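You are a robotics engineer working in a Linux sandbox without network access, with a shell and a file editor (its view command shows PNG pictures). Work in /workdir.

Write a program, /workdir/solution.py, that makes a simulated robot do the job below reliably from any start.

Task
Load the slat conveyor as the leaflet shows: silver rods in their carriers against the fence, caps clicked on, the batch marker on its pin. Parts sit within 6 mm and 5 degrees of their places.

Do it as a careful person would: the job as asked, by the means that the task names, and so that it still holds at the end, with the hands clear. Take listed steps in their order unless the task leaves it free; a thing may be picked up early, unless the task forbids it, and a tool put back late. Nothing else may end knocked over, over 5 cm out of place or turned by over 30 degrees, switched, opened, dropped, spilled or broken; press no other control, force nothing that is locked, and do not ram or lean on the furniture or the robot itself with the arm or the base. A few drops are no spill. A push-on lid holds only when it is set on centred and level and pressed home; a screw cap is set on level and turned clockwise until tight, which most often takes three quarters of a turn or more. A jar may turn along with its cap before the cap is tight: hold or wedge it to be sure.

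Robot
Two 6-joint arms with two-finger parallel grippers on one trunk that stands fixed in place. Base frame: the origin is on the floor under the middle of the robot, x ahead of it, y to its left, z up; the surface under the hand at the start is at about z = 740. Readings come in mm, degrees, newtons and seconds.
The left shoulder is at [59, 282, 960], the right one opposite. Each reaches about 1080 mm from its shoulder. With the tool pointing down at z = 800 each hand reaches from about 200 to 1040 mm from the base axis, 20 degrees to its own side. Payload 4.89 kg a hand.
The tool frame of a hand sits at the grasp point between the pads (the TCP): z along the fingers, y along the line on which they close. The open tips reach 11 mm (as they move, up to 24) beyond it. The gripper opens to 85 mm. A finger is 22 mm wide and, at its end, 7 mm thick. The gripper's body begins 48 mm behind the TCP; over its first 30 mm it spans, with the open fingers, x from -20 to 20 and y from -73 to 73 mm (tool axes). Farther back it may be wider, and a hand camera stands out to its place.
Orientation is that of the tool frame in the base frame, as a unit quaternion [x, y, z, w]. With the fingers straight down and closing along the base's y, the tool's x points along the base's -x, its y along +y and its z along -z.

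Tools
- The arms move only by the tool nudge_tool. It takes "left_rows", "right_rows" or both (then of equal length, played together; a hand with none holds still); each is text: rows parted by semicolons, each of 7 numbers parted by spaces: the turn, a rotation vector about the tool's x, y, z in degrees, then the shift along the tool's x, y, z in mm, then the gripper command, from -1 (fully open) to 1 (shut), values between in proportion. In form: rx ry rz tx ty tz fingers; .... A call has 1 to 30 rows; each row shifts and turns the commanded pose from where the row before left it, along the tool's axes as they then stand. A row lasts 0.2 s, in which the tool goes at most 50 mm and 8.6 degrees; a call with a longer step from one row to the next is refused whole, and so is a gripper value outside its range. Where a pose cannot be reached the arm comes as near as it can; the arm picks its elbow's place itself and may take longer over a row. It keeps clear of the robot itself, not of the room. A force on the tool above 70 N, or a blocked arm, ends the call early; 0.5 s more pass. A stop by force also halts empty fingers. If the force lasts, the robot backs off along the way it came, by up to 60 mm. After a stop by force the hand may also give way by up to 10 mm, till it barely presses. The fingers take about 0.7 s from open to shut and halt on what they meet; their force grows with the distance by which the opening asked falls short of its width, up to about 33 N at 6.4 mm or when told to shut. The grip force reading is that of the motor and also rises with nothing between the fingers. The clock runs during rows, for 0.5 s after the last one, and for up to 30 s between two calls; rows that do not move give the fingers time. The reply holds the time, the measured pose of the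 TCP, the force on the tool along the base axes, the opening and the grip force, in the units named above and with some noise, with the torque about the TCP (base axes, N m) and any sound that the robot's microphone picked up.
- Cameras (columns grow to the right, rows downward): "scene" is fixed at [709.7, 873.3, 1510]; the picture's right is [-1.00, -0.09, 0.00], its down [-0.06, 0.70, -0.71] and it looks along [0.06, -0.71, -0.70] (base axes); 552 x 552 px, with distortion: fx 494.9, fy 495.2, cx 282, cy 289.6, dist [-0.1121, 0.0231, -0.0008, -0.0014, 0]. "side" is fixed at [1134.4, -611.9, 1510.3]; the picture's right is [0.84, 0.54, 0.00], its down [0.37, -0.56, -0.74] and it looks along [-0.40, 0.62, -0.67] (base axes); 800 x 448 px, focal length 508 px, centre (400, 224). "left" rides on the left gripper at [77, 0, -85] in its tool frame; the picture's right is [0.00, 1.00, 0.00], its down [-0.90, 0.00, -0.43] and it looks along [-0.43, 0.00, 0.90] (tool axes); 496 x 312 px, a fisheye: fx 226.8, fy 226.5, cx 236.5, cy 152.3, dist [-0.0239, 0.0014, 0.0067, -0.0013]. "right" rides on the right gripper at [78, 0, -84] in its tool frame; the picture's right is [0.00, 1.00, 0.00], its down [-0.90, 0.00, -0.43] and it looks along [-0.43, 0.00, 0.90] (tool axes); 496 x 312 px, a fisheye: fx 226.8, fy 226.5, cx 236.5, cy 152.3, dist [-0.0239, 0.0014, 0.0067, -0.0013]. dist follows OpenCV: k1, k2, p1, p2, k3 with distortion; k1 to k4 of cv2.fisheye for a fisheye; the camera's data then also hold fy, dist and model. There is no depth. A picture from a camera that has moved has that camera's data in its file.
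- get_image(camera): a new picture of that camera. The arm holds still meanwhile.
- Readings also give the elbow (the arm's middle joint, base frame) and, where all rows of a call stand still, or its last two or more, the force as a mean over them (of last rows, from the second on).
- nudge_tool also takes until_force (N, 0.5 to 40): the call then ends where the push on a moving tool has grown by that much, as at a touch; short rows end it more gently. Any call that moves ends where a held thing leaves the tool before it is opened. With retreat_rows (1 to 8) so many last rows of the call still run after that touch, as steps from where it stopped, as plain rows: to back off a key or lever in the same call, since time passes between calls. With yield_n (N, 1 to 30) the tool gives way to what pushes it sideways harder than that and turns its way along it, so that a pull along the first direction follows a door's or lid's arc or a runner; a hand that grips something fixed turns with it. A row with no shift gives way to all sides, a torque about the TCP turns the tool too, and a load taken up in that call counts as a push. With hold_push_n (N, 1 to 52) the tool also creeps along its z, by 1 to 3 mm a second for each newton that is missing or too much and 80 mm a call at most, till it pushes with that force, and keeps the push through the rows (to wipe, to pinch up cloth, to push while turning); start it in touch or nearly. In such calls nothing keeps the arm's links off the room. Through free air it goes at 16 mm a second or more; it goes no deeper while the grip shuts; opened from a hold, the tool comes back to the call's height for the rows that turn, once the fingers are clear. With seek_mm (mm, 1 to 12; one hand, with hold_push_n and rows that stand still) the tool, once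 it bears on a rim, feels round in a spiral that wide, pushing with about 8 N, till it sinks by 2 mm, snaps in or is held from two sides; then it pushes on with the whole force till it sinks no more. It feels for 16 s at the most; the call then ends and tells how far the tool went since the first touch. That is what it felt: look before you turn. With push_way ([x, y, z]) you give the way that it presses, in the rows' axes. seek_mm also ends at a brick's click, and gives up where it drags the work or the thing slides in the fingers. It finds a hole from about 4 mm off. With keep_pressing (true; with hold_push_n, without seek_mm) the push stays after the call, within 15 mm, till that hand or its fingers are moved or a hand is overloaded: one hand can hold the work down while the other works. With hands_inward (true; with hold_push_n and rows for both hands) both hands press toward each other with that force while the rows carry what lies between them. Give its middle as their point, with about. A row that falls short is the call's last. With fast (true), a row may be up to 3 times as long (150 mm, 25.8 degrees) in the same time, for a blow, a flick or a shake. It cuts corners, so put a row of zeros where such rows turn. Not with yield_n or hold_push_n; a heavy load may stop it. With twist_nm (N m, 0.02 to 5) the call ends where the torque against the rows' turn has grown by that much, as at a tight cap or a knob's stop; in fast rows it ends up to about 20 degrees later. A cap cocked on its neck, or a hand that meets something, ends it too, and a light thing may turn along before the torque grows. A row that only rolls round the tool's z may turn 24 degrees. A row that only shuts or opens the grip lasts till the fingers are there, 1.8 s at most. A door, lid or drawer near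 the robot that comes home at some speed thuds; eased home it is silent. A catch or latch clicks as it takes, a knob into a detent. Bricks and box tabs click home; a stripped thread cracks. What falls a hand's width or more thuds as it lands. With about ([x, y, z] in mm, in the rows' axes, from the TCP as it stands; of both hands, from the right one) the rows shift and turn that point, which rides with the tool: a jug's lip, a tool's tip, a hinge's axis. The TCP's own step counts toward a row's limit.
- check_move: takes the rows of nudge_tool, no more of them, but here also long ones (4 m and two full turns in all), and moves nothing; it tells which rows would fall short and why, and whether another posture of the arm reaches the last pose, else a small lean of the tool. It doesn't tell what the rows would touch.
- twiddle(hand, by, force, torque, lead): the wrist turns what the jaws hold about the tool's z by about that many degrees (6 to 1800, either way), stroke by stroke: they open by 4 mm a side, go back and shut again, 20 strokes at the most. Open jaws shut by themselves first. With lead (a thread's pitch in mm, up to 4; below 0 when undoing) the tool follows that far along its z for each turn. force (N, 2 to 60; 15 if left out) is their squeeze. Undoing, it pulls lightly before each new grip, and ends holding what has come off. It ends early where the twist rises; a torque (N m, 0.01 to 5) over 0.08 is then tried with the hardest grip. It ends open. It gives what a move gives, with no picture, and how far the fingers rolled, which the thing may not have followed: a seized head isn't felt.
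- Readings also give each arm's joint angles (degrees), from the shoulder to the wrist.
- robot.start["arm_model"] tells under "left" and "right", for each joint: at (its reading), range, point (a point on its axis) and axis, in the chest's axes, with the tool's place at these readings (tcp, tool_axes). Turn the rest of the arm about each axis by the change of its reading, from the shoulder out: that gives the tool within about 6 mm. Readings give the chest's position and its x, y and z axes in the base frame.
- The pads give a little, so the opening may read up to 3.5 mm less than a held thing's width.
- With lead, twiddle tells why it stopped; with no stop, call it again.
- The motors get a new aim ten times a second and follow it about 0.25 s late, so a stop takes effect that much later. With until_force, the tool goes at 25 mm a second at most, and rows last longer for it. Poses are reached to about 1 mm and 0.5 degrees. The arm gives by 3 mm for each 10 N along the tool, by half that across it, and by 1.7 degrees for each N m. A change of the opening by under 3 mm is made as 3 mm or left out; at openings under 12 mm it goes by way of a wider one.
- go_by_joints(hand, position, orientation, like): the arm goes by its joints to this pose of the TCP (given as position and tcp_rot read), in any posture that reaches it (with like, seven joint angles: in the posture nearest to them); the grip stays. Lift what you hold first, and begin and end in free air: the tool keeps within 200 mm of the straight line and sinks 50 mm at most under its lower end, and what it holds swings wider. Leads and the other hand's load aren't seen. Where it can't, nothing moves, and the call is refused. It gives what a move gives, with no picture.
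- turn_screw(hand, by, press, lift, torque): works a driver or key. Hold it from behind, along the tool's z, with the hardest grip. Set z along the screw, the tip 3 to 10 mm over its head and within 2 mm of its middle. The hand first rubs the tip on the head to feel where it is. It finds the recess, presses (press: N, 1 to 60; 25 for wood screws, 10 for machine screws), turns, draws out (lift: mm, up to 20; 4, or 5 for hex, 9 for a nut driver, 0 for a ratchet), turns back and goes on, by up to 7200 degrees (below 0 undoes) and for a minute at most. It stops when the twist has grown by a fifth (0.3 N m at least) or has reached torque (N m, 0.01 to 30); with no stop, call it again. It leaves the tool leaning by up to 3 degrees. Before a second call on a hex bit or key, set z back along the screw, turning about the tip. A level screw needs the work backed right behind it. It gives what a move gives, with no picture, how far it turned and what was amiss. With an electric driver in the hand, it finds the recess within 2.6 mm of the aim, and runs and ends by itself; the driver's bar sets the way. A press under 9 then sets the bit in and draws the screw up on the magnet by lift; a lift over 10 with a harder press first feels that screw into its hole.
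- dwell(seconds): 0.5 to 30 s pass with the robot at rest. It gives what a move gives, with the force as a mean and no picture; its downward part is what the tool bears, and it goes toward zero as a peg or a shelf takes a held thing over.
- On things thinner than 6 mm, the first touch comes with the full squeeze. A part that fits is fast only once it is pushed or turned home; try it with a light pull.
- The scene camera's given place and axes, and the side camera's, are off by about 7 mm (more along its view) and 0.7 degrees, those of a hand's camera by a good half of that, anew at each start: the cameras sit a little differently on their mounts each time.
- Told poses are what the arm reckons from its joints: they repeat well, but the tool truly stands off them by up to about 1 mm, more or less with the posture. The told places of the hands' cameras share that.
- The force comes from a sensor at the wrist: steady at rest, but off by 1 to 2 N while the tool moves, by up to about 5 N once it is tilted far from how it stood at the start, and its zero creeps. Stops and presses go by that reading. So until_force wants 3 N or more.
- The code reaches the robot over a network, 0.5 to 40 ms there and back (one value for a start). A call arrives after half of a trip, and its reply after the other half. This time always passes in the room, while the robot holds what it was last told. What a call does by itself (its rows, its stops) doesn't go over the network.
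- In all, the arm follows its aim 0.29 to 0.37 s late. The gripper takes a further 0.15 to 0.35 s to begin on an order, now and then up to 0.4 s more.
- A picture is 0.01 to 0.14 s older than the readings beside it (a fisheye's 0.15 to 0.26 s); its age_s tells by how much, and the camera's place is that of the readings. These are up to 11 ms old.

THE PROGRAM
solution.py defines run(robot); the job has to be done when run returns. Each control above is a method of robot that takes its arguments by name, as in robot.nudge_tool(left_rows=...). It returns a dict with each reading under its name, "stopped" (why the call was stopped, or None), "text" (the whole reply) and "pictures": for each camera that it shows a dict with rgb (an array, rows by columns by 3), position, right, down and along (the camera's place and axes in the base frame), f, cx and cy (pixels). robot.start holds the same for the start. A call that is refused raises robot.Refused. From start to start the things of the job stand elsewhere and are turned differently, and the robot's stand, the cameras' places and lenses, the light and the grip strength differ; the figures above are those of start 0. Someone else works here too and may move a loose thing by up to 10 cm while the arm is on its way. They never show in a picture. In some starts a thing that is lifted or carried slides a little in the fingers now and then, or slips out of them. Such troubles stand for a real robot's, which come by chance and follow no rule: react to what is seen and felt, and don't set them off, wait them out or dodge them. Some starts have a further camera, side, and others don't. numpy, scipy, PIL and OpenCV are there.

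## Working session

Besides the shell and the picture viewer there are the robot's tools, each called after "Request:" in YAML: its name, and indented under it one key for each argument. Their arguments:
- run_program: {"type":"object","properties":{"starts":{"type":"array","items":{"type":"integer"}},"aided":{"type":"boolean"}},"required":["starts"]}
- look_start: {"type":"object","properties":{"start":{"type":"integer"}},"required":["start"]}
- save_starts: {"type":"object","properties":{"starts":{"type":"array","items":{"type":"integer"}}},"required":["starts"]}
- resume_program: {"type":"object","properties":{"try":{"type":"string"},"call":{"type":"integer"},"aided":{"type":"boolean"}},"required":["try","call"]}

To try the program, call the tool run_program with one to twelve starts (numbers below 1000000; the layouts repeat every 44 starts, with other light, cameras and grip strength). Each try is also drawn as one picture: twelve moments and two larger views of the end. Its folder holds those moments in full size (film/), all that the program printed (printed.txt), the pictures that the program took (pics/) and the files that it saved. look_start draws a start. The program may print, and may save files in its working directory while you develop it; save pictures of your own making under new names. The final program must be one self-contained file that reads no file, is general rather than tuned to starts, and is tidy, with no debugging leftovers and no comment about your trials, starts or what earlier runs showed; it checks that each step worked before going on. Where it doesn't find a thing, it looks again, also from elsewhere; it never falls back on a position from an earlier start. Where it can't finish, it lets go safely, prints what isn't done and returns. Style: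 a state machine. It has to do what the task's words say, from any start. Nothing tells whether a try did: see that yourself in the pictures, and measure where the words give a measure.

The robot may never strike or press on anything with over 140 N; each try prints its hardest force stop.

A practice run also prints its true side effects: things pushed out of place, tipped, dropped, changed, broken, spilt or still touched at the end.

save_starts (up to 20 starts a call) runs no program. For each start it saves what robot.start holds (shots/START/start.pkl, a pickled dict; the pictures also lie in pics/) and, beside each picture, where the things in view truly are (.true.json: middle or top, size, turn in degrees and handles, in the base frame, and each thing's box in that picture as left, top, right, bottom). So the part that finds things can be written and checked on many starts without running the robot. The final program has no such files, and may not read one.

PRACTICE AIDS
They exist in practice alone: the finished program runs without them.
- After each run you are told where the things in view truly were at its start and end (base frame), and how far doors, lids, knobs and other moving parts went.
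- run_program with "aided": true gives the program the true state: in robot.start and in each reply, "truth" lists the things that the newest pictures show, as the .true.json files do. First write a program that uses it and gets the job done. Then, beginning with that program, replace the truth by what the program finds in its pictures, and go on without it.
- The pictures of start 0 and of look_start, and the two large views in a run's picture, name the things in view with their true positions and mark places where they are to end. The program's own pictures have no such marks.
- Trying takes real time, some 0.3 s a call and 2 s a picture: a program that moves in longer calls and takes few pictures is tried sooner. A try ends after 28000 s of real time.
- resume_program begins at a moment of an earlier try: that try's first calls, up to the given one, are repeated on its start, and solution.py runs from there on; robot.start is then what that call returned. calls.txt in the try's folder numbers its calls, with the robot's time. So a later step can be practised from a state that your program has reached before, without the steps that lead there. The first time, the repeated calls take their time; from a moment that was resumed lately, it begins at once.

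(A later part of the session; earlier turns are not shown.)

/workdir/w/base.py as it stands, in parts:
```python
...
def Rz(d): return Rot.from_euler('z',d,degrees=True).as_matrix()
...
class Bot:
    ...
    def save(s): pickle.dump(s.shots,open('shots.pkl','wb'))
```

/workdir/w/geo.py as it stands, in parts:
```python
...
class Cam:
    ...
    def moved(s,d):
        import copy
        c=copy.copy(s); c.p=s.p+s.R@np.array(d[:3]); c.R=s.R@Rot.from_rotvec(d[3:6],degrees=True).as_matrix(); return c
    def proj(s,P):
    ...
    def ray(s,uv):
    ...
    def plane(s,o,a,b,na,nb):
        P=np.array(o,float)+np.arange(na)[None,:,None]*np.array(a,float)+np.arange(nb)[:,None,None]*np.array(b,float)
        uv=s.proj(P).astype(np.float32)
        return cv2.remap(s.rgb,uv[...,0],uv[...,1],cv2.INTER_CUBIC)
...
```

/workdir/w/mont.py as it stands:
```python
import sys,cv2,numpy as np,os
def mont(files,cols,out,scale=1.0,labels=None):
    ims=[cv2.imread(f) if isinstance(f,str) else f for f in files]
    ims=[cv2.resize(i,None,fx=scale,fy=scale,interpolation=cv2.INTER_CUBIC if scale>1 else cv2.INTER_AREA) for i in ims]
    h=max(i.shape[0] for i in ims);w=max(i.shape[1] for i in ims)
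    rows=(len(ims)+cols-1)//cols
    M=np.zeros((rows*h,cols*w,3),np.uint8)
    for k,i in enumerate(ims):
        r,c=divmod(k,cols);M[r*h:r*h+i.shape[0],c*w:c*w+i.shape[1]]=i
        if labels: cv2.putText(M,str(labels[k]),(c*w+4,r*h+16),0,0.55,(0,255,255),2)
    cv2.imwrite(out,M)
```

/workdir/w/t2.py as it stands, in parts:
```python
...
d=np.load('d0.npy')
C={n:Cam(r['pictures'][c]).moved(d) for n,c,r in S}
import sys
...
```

View /workdir/w/m1.png

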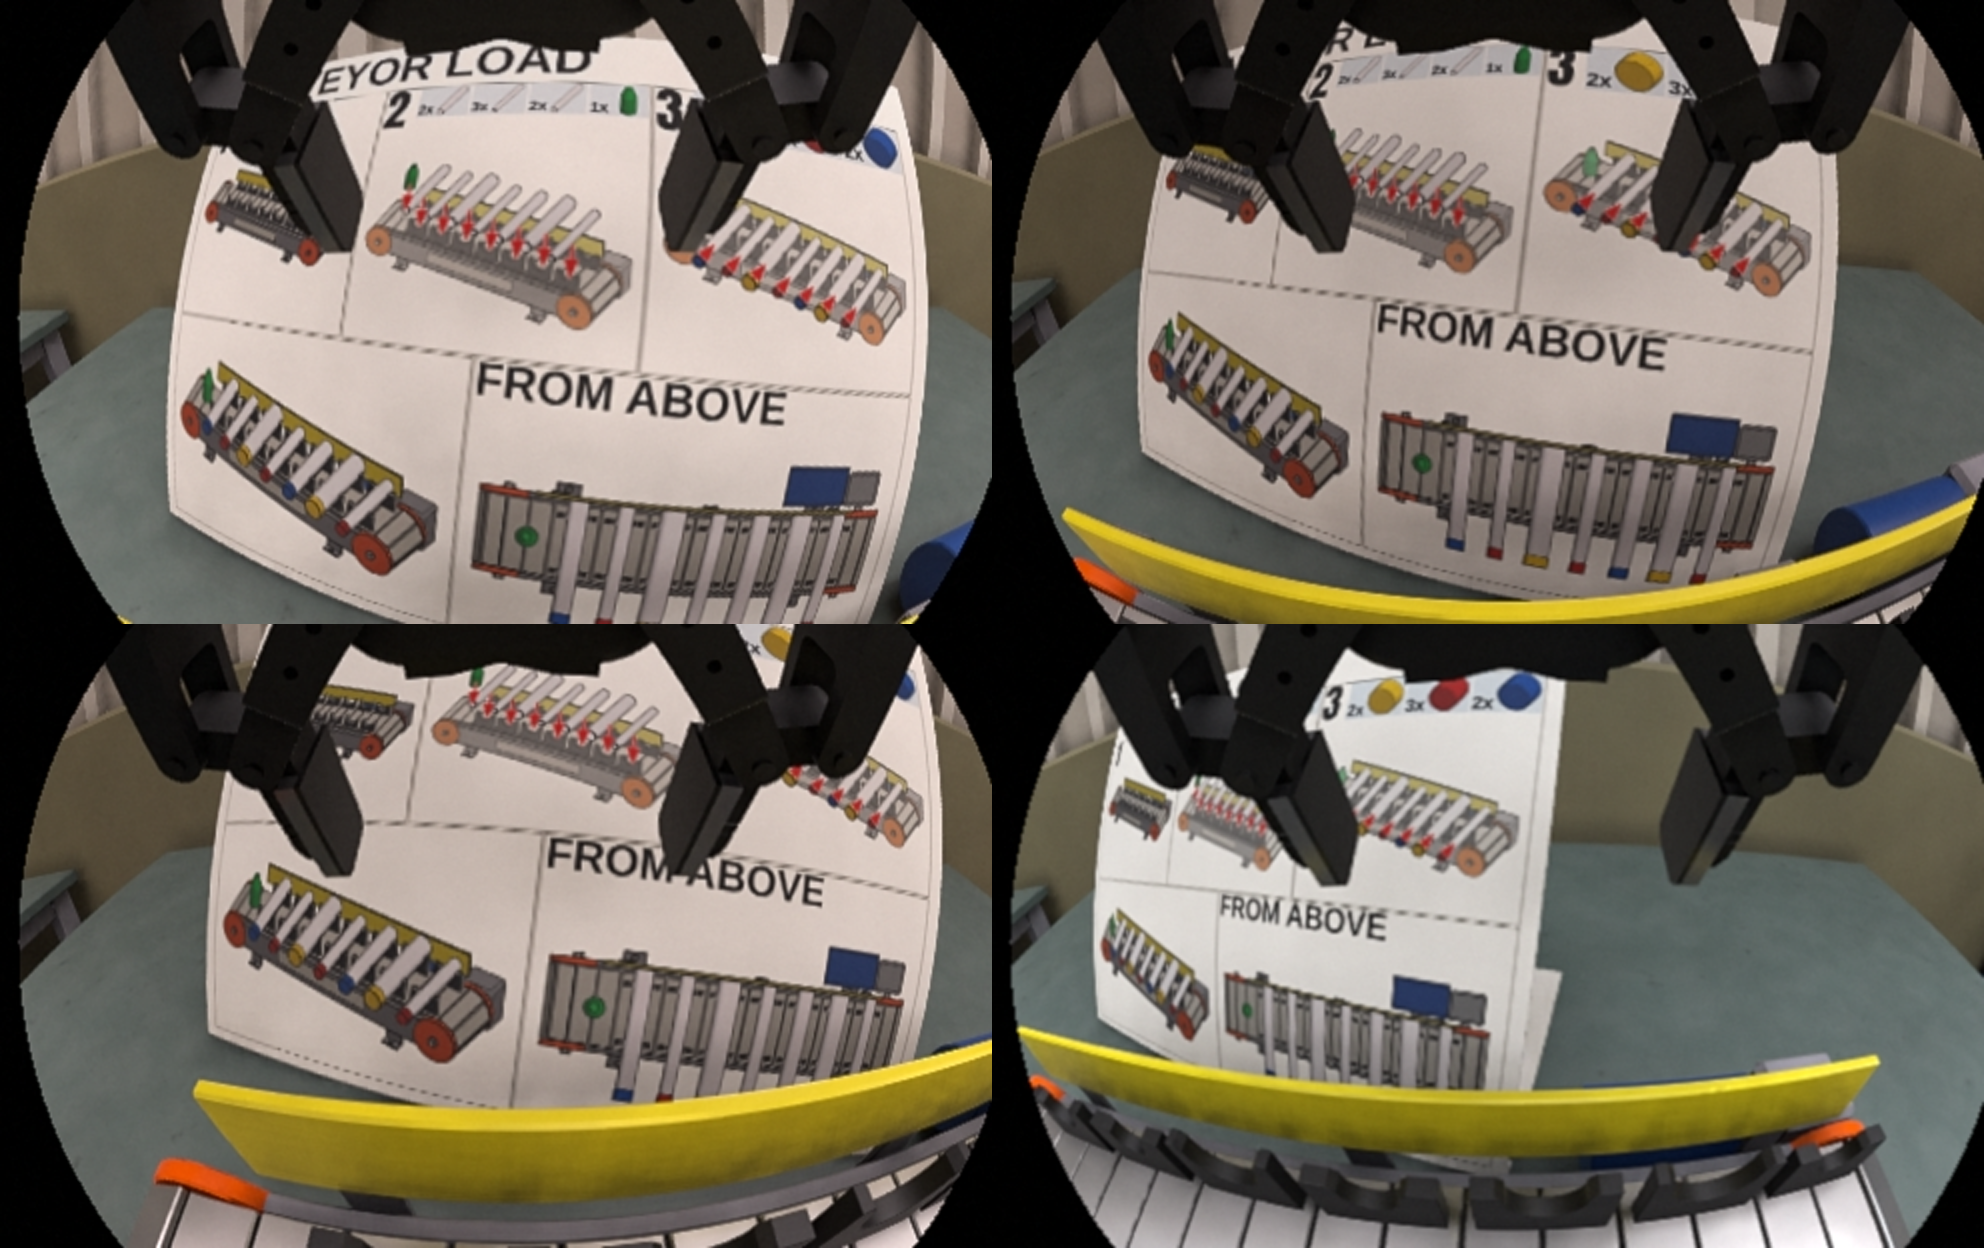

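View /workdir/w/m2.png

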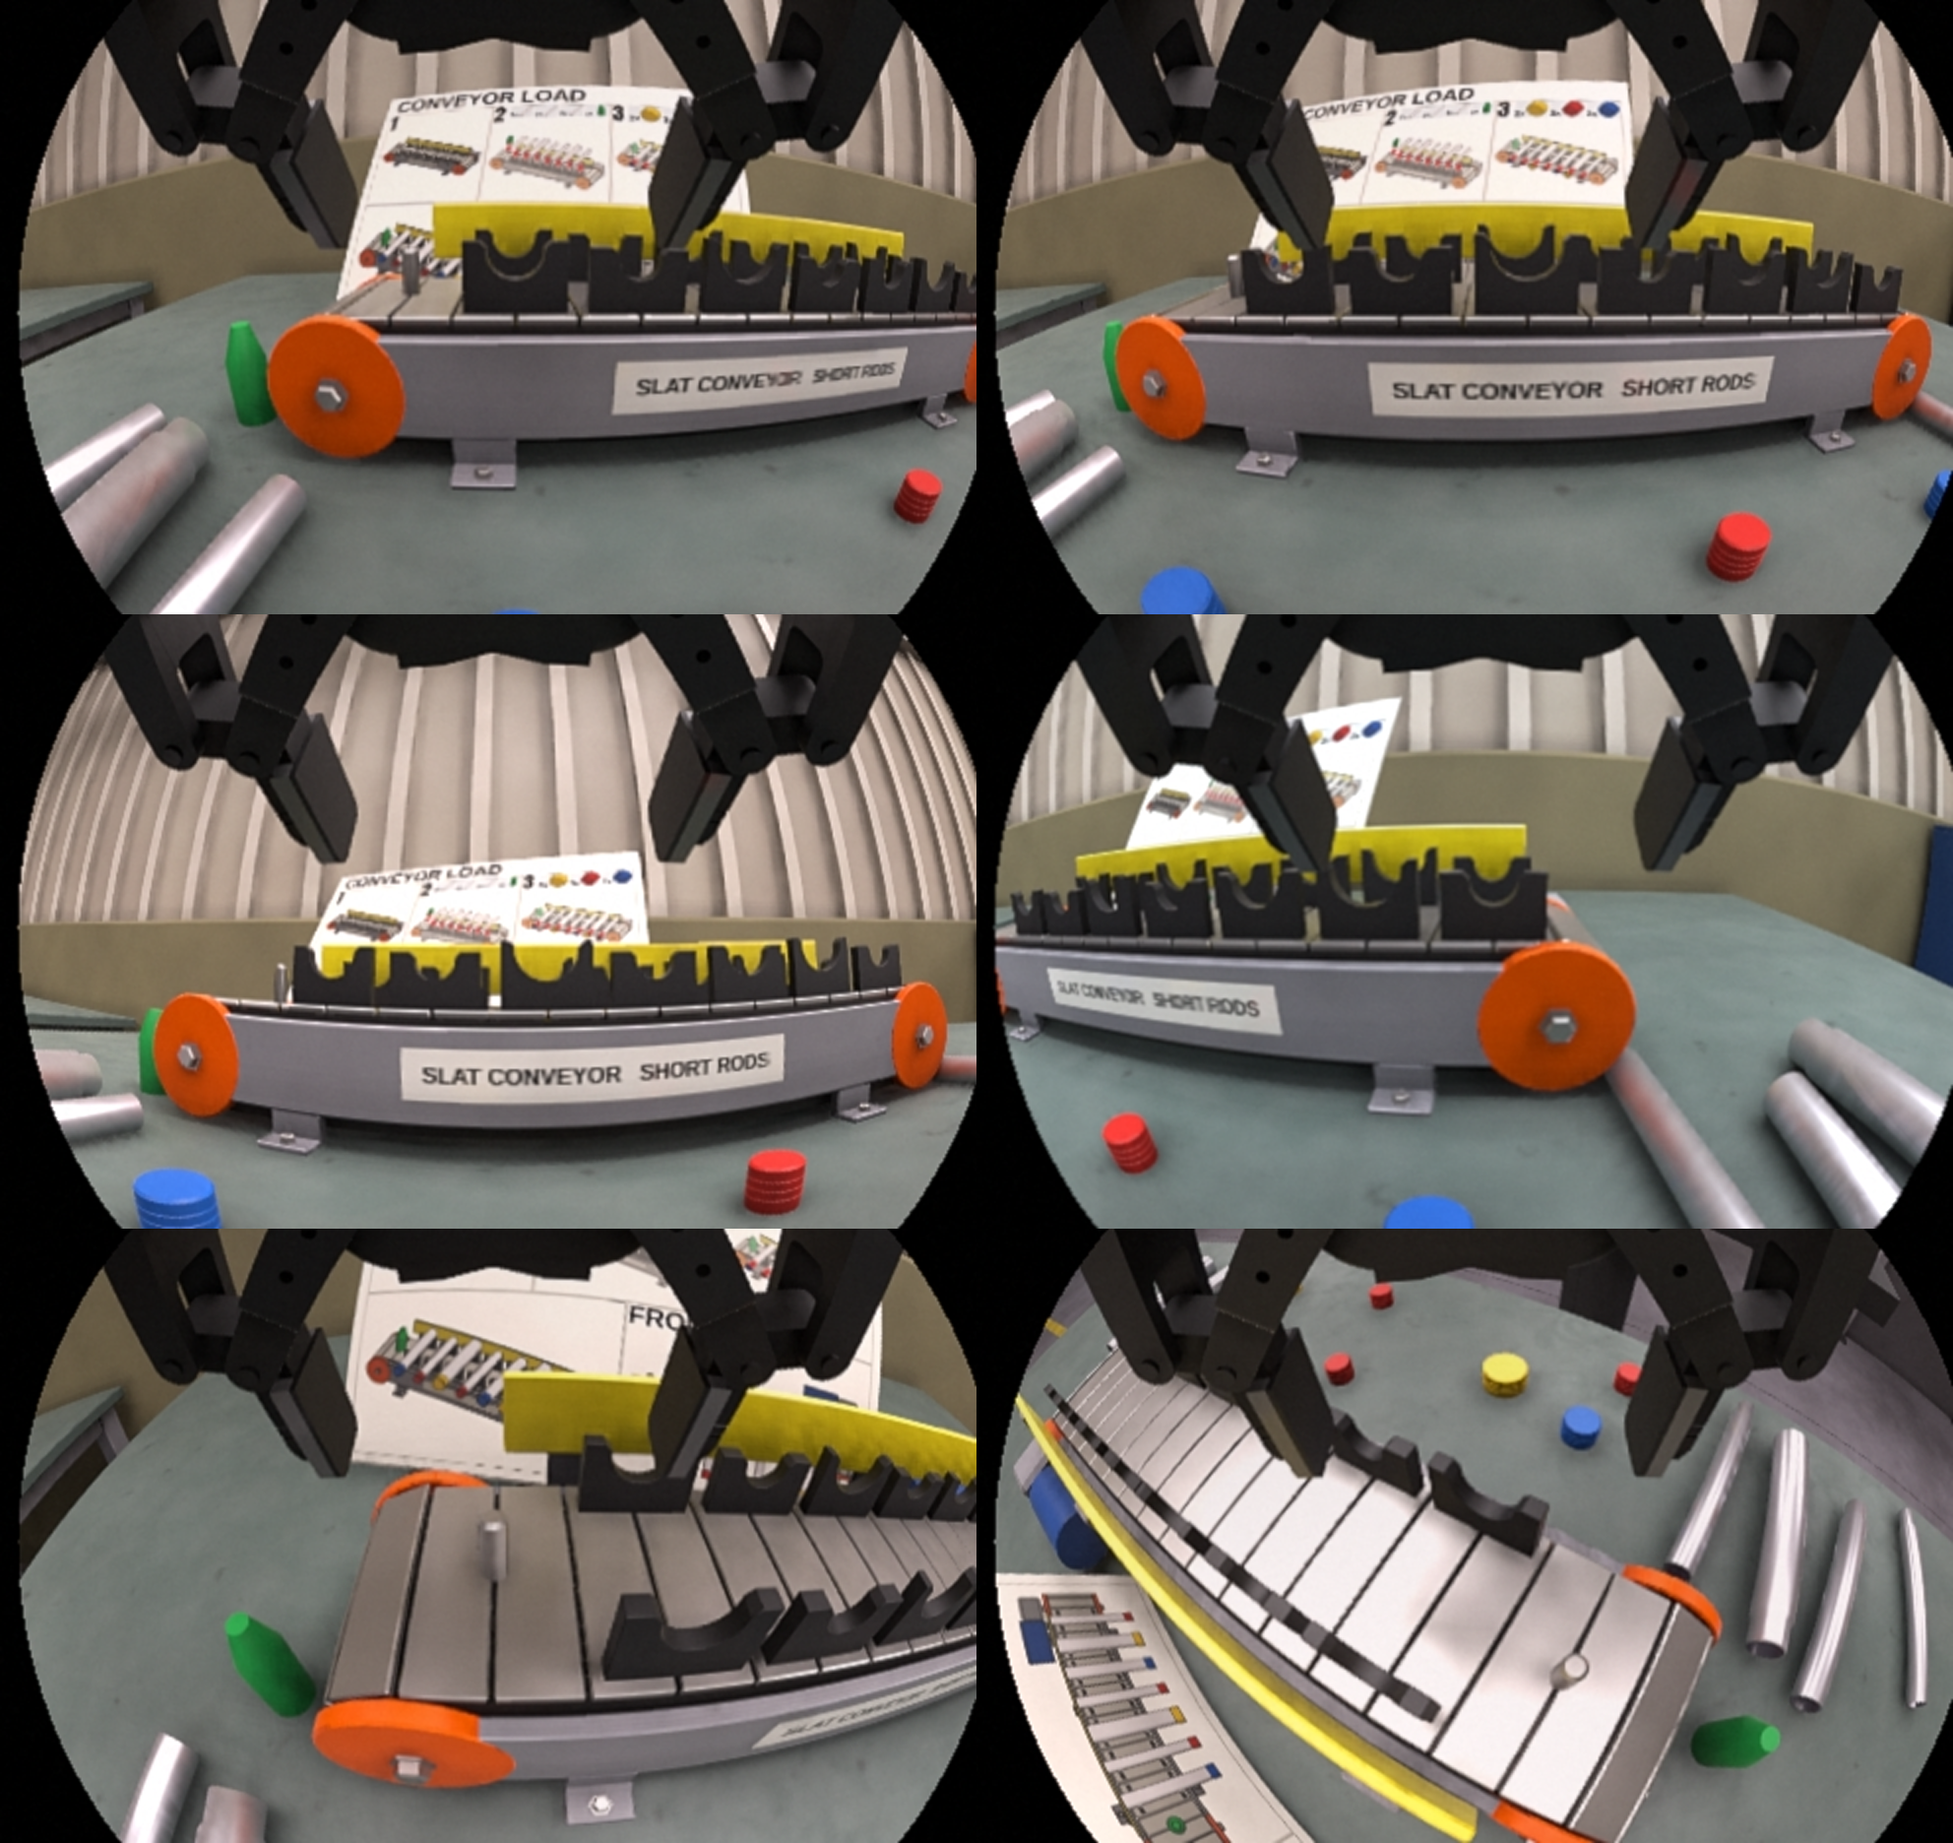

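```bash
cd /workdir/w; cat > t1.py <<'E'
from geo import *
from mont import *
np.set_printoptions(precision=2,suppress=True,linewidth=200)
S=pickle.load(open('../runs/004_start0/shots.pkl','rb'))
S=[s for s in S if 'early' not in s[0]]
C={n:Cam(r['pictures'][c]) for n,c,r in S};H={n:c for n,c,r in S}
sift=cv2.SIFT_create(contrastThreshold=0.02)
names=list(C);F={}
masks={h:cv2.erode(((np.percentile([c.rgb.max(2) for n,c in C.items() if H[n]==h],70,axis=0)>85)).astype(np.uint8),np.ones((9,9))) for h in ('left','right')}
for n in names:
    im=cv2.resize(cv2.cvtColor(C[n].rgb,cv2.COLOR_RGB2GRAY),None,fx=2,fy=2,interpolation=cv2.INTER_CUBIC)
    k,d=sift.detectAndCompute(im,cv2.resize(masks[H[n]],None,fx=2,fy=2))
    F[n]=((np.array([x.pt for x in k])-.25+.5)/2-.5,d)
M=[]
bf=cv2.BFMatcher()
def epi(a,b,ua,ub):
    da,db=a.ray(ua),b.ray(ub);t=b.p-a.p;t/=np.linalg.norm(t)
    n=np.cross(t,da);n/=np.linalg.norm(n,axis=1)[:,None];return (n*db).sum(1)*226
for i,a in enumerate(names):
    for b in names[i+1:]:
        if np.linalg.norm(C[a].p-C[b].p)<40: continue
        m=[x for x,y in bf.knnMatch(F[a][1],F[b][1],k=2) if x.distance<.65*y.distance]
        if len(m)<4: continue
        ua=F[a][0][[x.queryIdx for x in m]];ub=F[b][0][[x.trainIdx for x in m]]
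        ok=np.abs(epi(C[a],C[b],ua,ub))<8
        if ok.sum()>3:M.append((a,b,ua[ok],ub[ok]))
def res(d):
    D={n:c.moved(d[:6] if H[n]=='left' else d[6:]) for n,c in C.items()}
    return np.concatenate([epi(D[a],D[b],ua,ub) for a,b,ua,ub in M]+[d/np.array([4,4,4,.5,.5,.5]*2)])
r=least_squares(res,np.zeros(12),loss='cauchy',f_scale=.4)
print(r.x,len(r.fun),np.median(np.abs(res(np.zeros(12)))),np.median(np.abs(r.fun)), np.sqrt(np.diag(np.linalg.inv(r.jac.T@r.jac)))*.4)
np.save('d0.npy',r.x)
E
python3 t1.py; cat > t3.py <<'E'
from geo import *
from mont import *
S=pickle.load(open('../runs/004_start0/shots.pkl','rb'))
d=np.load('d0.npy')
C={n:Cam(r['pictures'][c]).moved(d[:6] if c=='left' else d[6:]) for n,c,r in S}
def grid(im,y0,v0,s,sg=-1):
    im=im[:,:,::-1].copy()
    for x in range(0,im.shape[1],int(20/s)):
        cv2.putText(im,str(int(round(y0-x*s))),(x,12),0,.4,(0,255,255))
        for y in range(0,im.shape[0],int(20/s)): cv2.circle(im,(x,y),1,(0,255,255),-1)
    for y in range(0,im.shape[0],int(20/s)): cv2.putText(im,str(int(round(v0+sg*y*s))),(0,y+4),0,.4,(0,255,255))
    return im
s=1/3
ims=[grid(C[n].plane([1000,360,816],[0,-s,0],[-s,0,0],1860,540),360,1000,s) for n in ['top1','c1','r1']]
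mont(ims,1,'m1.png')
ims=[grid(C[n].plane([866,360,880],[0,-s,0],[0,0,-s],1860,450),360,880,s) for n in ['f0','f1','f3','Rf1']]
mont(ims,1,'m2.png')
E
python3 t3.py
```

```text
[-2.12  2.54 -0.84 -0.02  0.04  0.06  0.26  6.2   1.53 -0.37  0.19  0.13] 8117 0.8804275932174626 0.350368749289228 [0.06 0.07 0.05 0.01 0.01 0.01 0.11 0.1  0.1  0.02 0.02 0.01]
```

View /workdir/w/m1.png

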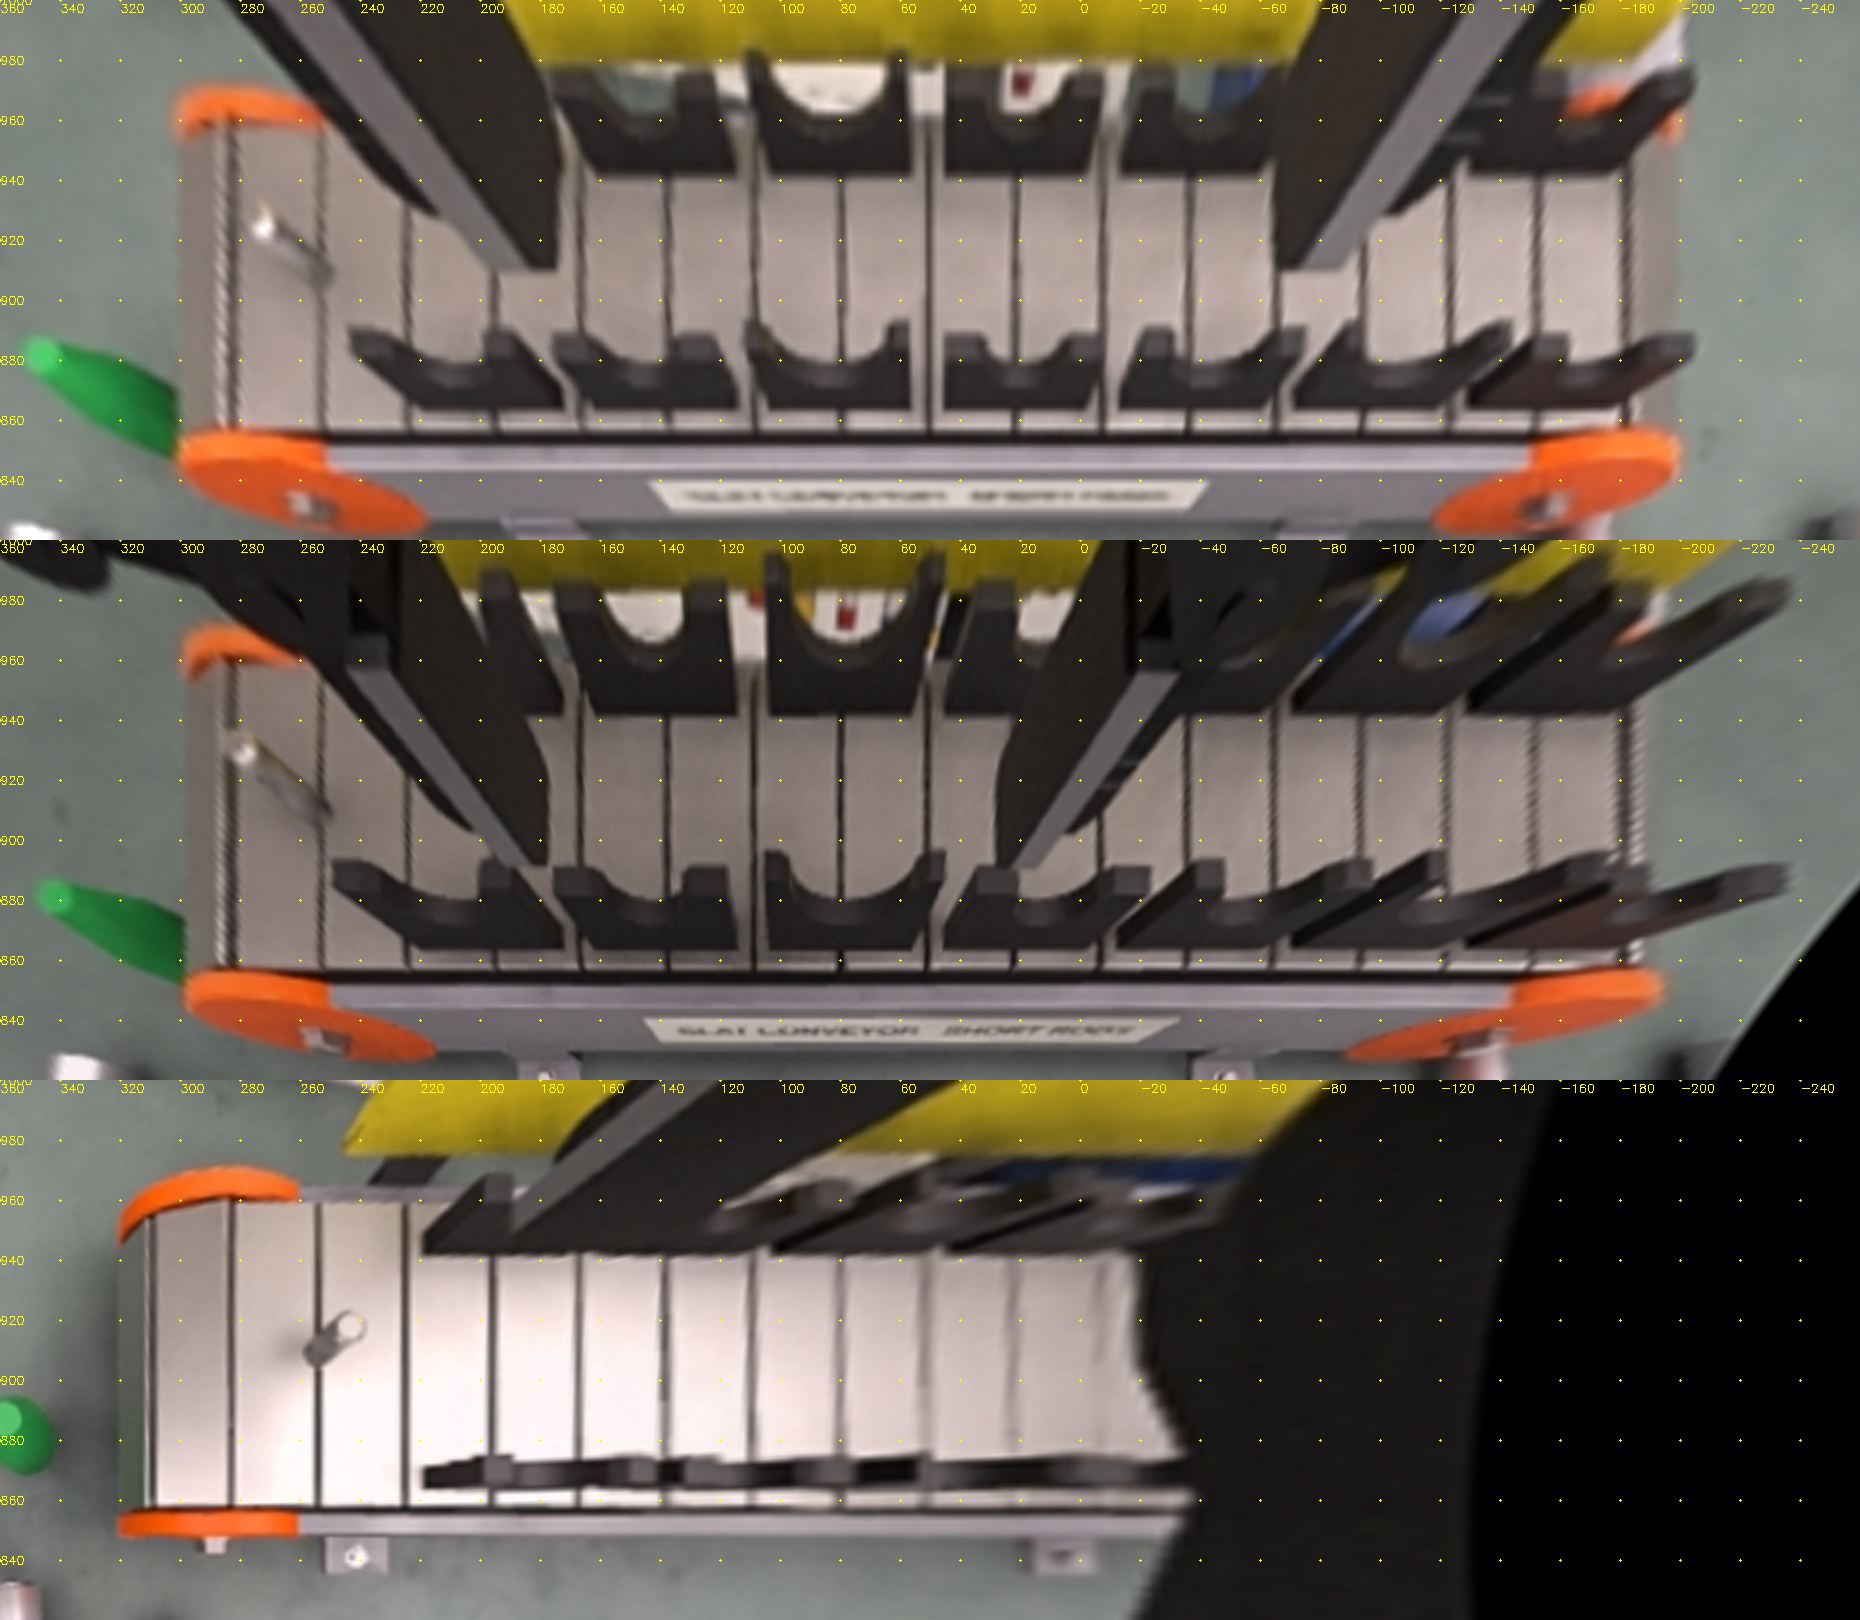

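View /workdir/w/m2.png

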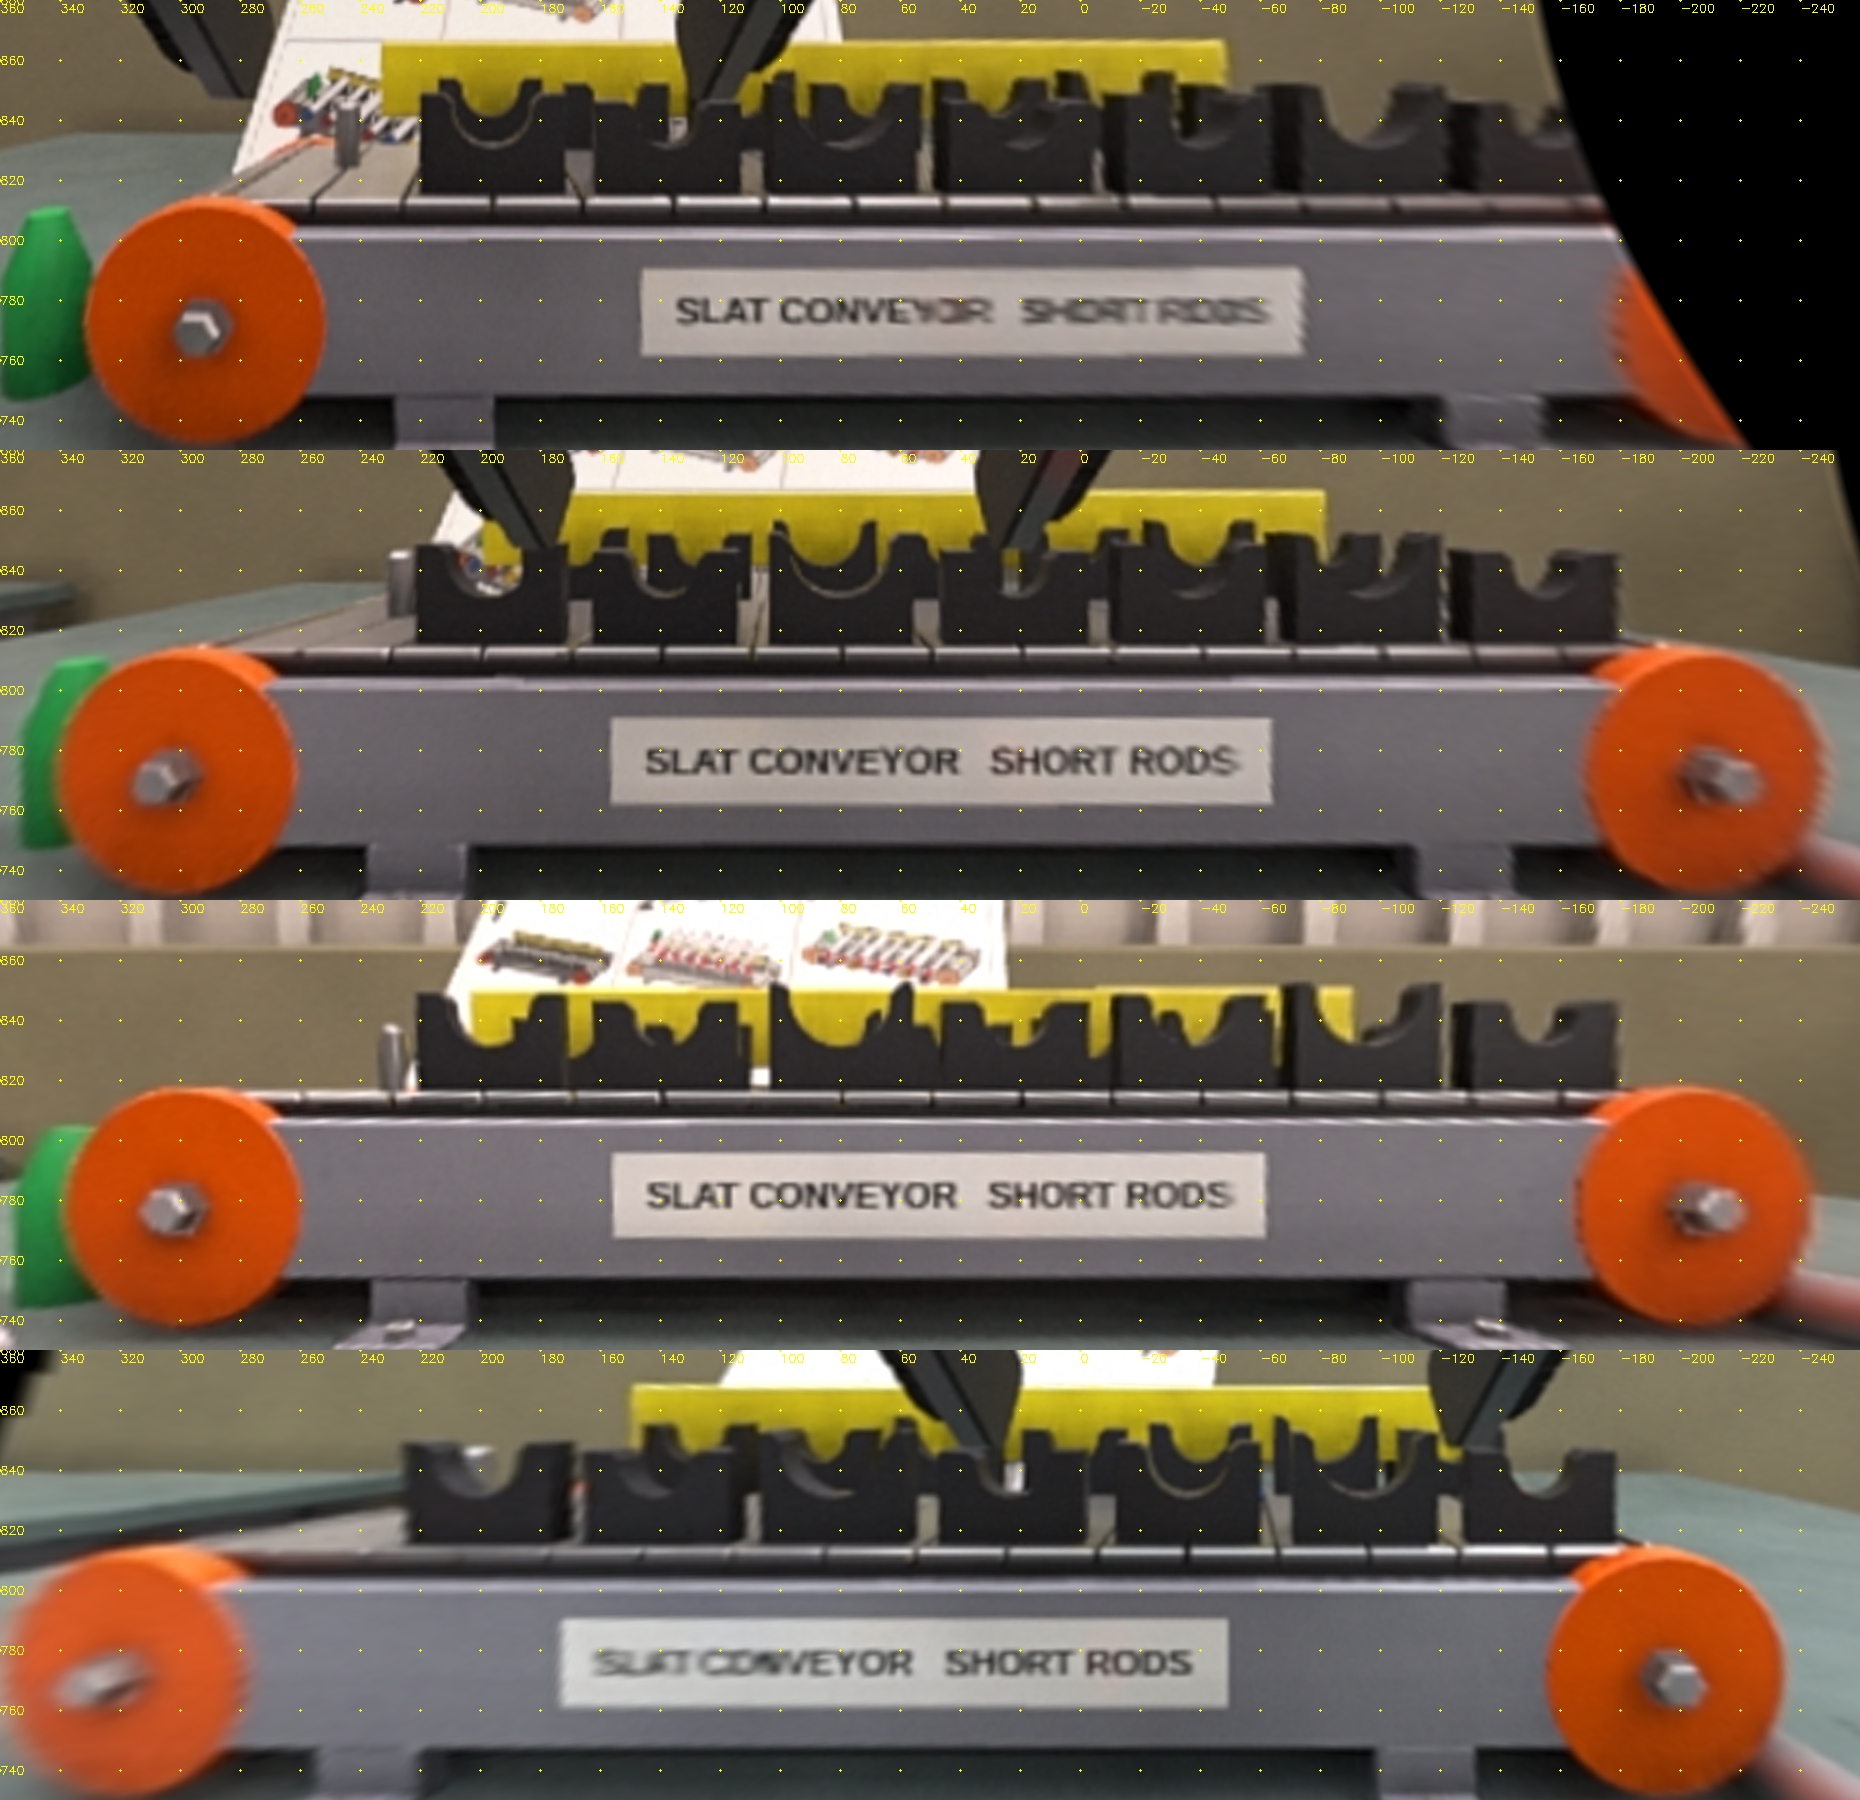

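```bash
cd /workdir/w; cat > t4.py <<'E'
from geo import *
from mont import *
import sys
np.set_printoptions(precision=2,suppress=True,linewidth=200)
S=pickle.load(open('../runs/004_start0/shots.pkl','rb'))
S=[s for s in S if 'early' not in s[0] and 'leaf' not in s[0]]
C={n:Cam(r['pictures'][c]) for n,c,r in S};H={n:c for n,c,r in S}
masks={h:cv2.erode(((np.percentile([c.rgb.max(2) for n,c in C.items() if H[n]==h],80,axis=0)>100)).astype(np.uint8),np.ones((9,9))) for h in ('left','right')}
G=dict(h=76,pitch=29,gy=0,cf=-44,cr=34,ct=8,cw=24,wy=232,wz=40,wr=36,wo=-60,wi=-52,fx=54,fb=90,ft=123,fth=5,fy0=-222,fy1=185,lx=-58,ly=100,lz0=30,lz1=56,nb=91,cl=1.5,up=5,wb=59,wbi=52,x=909,y=51,yaw=0)
DIA=[25,20,32,20,25,32,20]
def seg(a,b,step=6):
    a,b=np.array(a,float),np.array(b,float);n=max(2,int(np.linalg.norm(b-a)/step));t=(np.arange(n)+.5)/n
    return a+t[:,None]*(b-a),n
def edges(g,eye,N):
    # returns P, tangent, inward, kind
    out=[]
    def add(a,b,inw,kind,n):
        a,b=np.array(a,float),np.array(b,float);t=(np.arange(n)+.5)/n
        out.append((a+t[:,None]*(b-a),np.tile((b-a)/np.linalg.norm(b-a),(n,1)),np.tile(inw,(n,1)),np.full(n,kind)))
    for k in range(1,16):
        y=g['gy']+(k-8)*g['pitch'];add([-30,y,g['h']],[30,y,g['h']],[0,1,0],0,6)
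    for k in range(7):
        y=g['gy']+(5-2*k)*g['pitch']
        for x in (g['cf'],g['cr']):
            add([x,y-20,g['h']],[x,y+20,g['h']],[-1,0,-1],1,6)
            add([x+g['ct'],y-20,g['h']],[x+g['ct'],y+20,g['h']],[1,0,-1],1,6)
            for sg in(-1,1):
                add([x,y+sg*g['cw'],g['h']+3],[x,y+sg*g['cw'],g['h']+26],[0,sg,0],1,3)
            a=np.radians(np.linspace(-70,70,9));r=DIA[k]/2+g['cl']
            for xx in (x,x+g['ct']):
                out.append((np.c_[np.full(9,xx),y+r*np.sin(a),g['nb']+r-r*np.cos(a)],np.c_[0*a,np.cos(a),np.sin(a)],np.c_[0*a,-np.sin(a),np.cos(a)],np.full(9,5)))
    a=np.radians(np.arange(0,360,10.));n=len(a)
    for sy in(-1,1):
        for x in (g['wo'],g['wi'],g['wb'],g['wbi']):
            out.append((np.c_[np.full(n,x),sy*g['wy']+g['wr']*np.sin(a),g['wz']+g['wr']*np.cos(a)],np.c_[0*a,np.cos(a),-np.sin(a)],-np.c_[0*a,np.sin(a),np.cos(a)],np.full(n,2)))
    add([g['fx'],g['fy0'],g['fb']],[g['fx'],g['fy1'],g['fb']],[0,0,1],3,50)
    add([g['fx']+g['fth'],g['fy0'],g['ft']],[g['fx']+g['fth'],g['fy1'],g['ft']],[-1,0,-1],3,40)
    add([g['fx'],g['fy0'],g['ft']],[g['fx'],g['fy1'],g['ft']],[1,0,-1],3,40)
    add([g['fx'],g['fy0'],g['fb']],[g['fx'],g['fy0'],g['ft']],[0,1,0],3,6)
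    add([g['fx'],g['fy1'],g['fb']],[g['fx'],g['fy1'],g['ft']],[0,-1,0],3,6)
    for z,s in((g['lz0'],1),(g['lz1'],-1)): add([g['lx'],-g['ly'],z],[g['lx'],g['ly'],z],[0,0,s],4,20)
    for s in(-1,1): add([g['lx'],s*g['ly'],g['lz0']],[g['lx'],s*g['ly'],g['lz1']],[0,-s,0],4,4)
    return [np.concatenate(x).astype(float) for x in zip(*out)]
def inside(g,Q):
    x,y,z=Q[...,0],Q[...,1],Q[...,2]
    yy=np.maximum(np.abs(y)-g['wy'],0)
    m=(np.abs(x)<51)&(np.hypot(yy,z-g['wz'])<g['h']-g['wz'])
    m|=(np.abs(x)<-g['lx'])&(np.abs(y)<g['wy'])&(z>14)&(z<66)
    m|=(((x>g['wo'])&(x<g['wi']))|((x>g['wbi'])&(x<g['wb'])))&(np.hypot(np.abs(y)-g['wy'],z-g['wz'])<g['wr'])
    m|=(x>g['fx'])&(x<g['fx']+g['fth'])&(y>g['fy0'])&(y<g['fy1'])&(z>g['fb'])&(z<g['ft'])
    k=np.clip(np.round((145-y)/58),0,6).astype(int);r=np.array(DIA)[k]/2+g['cl'];dy=y-(145-58*k)
    m|=(((x>g['cf'])&(x<g['cf']+g['ct']))|((x>g['cr'])&(x<g['cr']+g['ct'])))&(np.abs(dy)<g['cw'])&(z>70)&(z<g['nb']+r+g['up']-g['cl'])&(np.hypot(dy,np.minimum(z-g['nb']-r,0))>r)
    return m
def label(g,Q):
    # id of first surface along ray handled by marching
    pass
def world(g,P): return P@Rz(g['yaw']).T+[g['x'],g['y'],740]
def feats(rgb):
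    f=rgb.astype(np.float32);r,gg,b=f[...,0],f[...,1],f[...,2];l=f.mean(2)
    return [l,l,r-gg,np.minimum(r,gg)-b,l,l]
FE={n:feats(c.rgb) for n,c in C.items()}
def visible(g,eye):
    P,T,I,K=edges(g,eye,0)
    d=eye-P;d/=np.linalg.norm(d,axis=1)[:,None]
    N=np.cross(T,d);N/=np.linalg.norm(N,axis=1)[:,None];N*=np.sign((N*I).sum(1))[:,None]
    t=np.arange(1,200,1.5)[None,:,None]
    def hit(Q,t): return inside(g,Q[:,None]+t*d[:,None]).any(1)
    free=(K==1)|(K==5)|(K==0)|(K==4)
    side=np.where(free[:,None],N,-N)
    ok=np.ones(len(P),bool)
    # surface marks: both sides unhidden
    for s in (-2.5,2.5): ok&=~hit(P+s*N+d*6,t)
    ok&=~hit(P+d*2.5,t)
    # silhouettes: the open side must pass the part
    sil=(K==2)|(K==3)|(K==5)
    near=np.arange(-10,10,.5)[None,:,None]
    ok&=~(sil&hit(P+.35*side,near)&(K!=2))
    rad=(K==2);facing=(-I*d).sum(1)>0
    nearface=(np.abs(P[:,0]-g['wo'])<.1)|(np.abs(P[:,0]-g['wbi'])<.1)
    if eye[0]>0: nearface=~nearface
    ok&=~rad|(nearface^facing)
    ok&=~(rad&(np.abs(P[:,1])<g['wy']+5)&(P[:,2]<68)&(np.abs(P[:,0]-g['wo'])>.1))
    ok&=~((K==4)&(d[:,0]>-.3))
    ok&=~((K==1)&(I[:,2]<0)&(d[:,0]*I[:,0]<.1))
    ok&=~((K==1)&(I[:,2]==0)&((d[:,1]*I[:,1]>0)|(d[:,0]>-.3)))
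    return ok,N
def measure(c,fe,mask,g,w):
    eye=(c.p-[g['x'],g['y'],740])@Rz(g['yaw'])
    P,T,I,K=edges(g,eye,0);ok,N=visible(g,eye)
    u=c.proj(world(g,P));t=c.proj(world(g,P+T))-u;n=np.c_[-t[:,1],t[:,0]];n/=np.linalg.norm(n,axis=1)[:,None]
    n*=np.sign(((c.proj(world(g,P+N))-u)*n).sum(1))[:,None]
    ok&=(u[:,0]>4)&(u[:,0]<491)&(u[:,1]>4)&(u[:,1]<307)
    idx=np.where(ok)[0];idx=idx[mask[u[idx,1].astype(int),u[idx,0].astype(int)]>0]
    s=np.arange(-w-3,w+3.01,.25)
    res=[]
    for k in range(6):
        ii=idx[K[idx]==k]
        if not len(ii):continue
        pts=(u[ii,None]+s[None,:,None]*n[ii,None]).astype(np.float32)
        pr=cv2.remap(fe[k],pts[...,0],pts[...,1],cv2.INTER_CUBIC)
        from scipy.ndimage import gaussian_filter1d as gf
        sc=gf(pr,3,axis=1,order=2,truncate=6)*16 if k==0 else gf(pr,3,axis=1,order=1)*4
        sc=sc[:,12:-12];j=sc.argmax(1);good=(j>0)&(j<sc.shape[1]-1)&(sc.max(1)>8)
        j=np.clip(j,1,sc.shape[1]-2);a,b,cc=[sc[np.arange(len(ii)),j+o] for o in(-1,0,1)]
        off=s[12:-12][j]+.25*.5*(a-cc)/np.minimum(a-2*b+cc,-1e-6)
        res.append((ii[good],(u[ii]+off[:,None]*n[ii])[good],n[ii][good]))
    return [np.concatenate(x) for x in zip(*res)]
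keys=list(G);d=np.load('d0.npy');names=list(C)
x=np.r_[[G[k] for k in keys],d,np.zeros(6*len(names))];nk=len(keys);x0=x.copy()
def unpack(x):
    g=dict(zip(keys,x[:nk]))
    return g,{n:C[n].moved((x[nk:nk+6] if H[n]=='left' else x[nk+6:nk+12])+x[nk+12+6*i:nk+18+6*i]) for i,n in enumerate(names)}
for w in (5,4,2.5,1.5,1.5):
    g,D=unpack(x)
    M={n:measure(D[n],FE[n],masks[H[n]],g,w) for n in names}
    def res(x):
        g,D=unpack(x);P=world(g,edges(g,None,0)[0])
        r=np.concatenate([((D[n].proj(P[M[n][0]])-M[n][1])*M[n][2]).sum(1) for n in names])
        r=np.sign(r)*np.sqrt(np.log1p((r/(w/4))**2))*(w/4)/.5
        return np.r_[r,(x[:nk]-x0[:nk])/8,x[nk:nk+12]/np.array([4,4,4,.5,.5,.5]*2),x[nk+12:]/np.tile([.25,.25,.25,.03,.03,.03],len(names)),(g['wb']+g['wo'])*3,(g['wbi']+g['wi'])*3,(g['wz']-g['h']+36)*0]
    r=least_squares(res,x,max_nfev=8);x=r.x
    print(w,len(r.fun),np.median(np.abs(r.fun))*.5)
g,D=unpack(x)
print({k:round(float(v),2) for k,v in g.items()});print(x[nk:nk+12]);print(x[nk+12:].reshape(-1,6).std(0))
pickle.dump((g,x[nk:nk+12]),open('fit0.pkl','wb'))
ims=[]
for n in ['c1','f0','r2','Rc0','m0','Rr0']:
    im=cv2.resize(C[n].rgb[:,:,::-1],None,fx=2,fy=2,interpolation=cv2.INTER_CUBIC)
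    u=D[n].proj(world(g,edges(g,None,0)[0][M[n][0]]));e=((u-M[n][1])*M[n][2]).sum(1)
    for p,ee in zip(u,e): cv2.circle(im,tuple(np.round(p*2+.5).astype(int)),1,(0,255,0) if abs(ee)<.6 else (255,0,255),-1)
    ims.append(im)
mont(ims,2,'m1.png')
E
time python3 t4.py
```

```text
5 6519 0.14194985569626412
4 6785 0.1395383592395329
2.5 6694 0.13254666862600795
1.5 6605 0.12632591638620327
1.5 6610 0.12585793751125057
{'h': 75.24, 'pitch': 29.04, 'gy': -0.14, 'cf': -45.78, 'cr': 32.48, 'ct': 7.34, 'cw': 23.87, 'wy': 232.34, 'wz': 40.66, 'wr': 36.4, 'wo': -61.29, 'wi': -52.88, 'fx': 58.27, 'fb': 88.7, 'ft': 124.95, 'fth': 5.08, 'fy0': -224.93, 'fy1': 199.63, 'lx': -61.65, 'ly': 100.25, 'lz0': 31.31, 'lz1': 57.63, 'nb': 91.32, 'cl': 1.04, 'up': 5.0, 'wb': 61.29, 'wbi': 52.89, 'x': 908.68, 'y': 50.68, 'yaw': -0.03}
[-2.24  2.65 -1.34  0.07  0.03  0.11 -0.07  6.86  1.35 -0.11  0.12  0.15]
[0.21 0.18 0.19 0.01 0.02 0.01]
real	0m38.396s
user	0m46.150s
sys	0m0.419s
```

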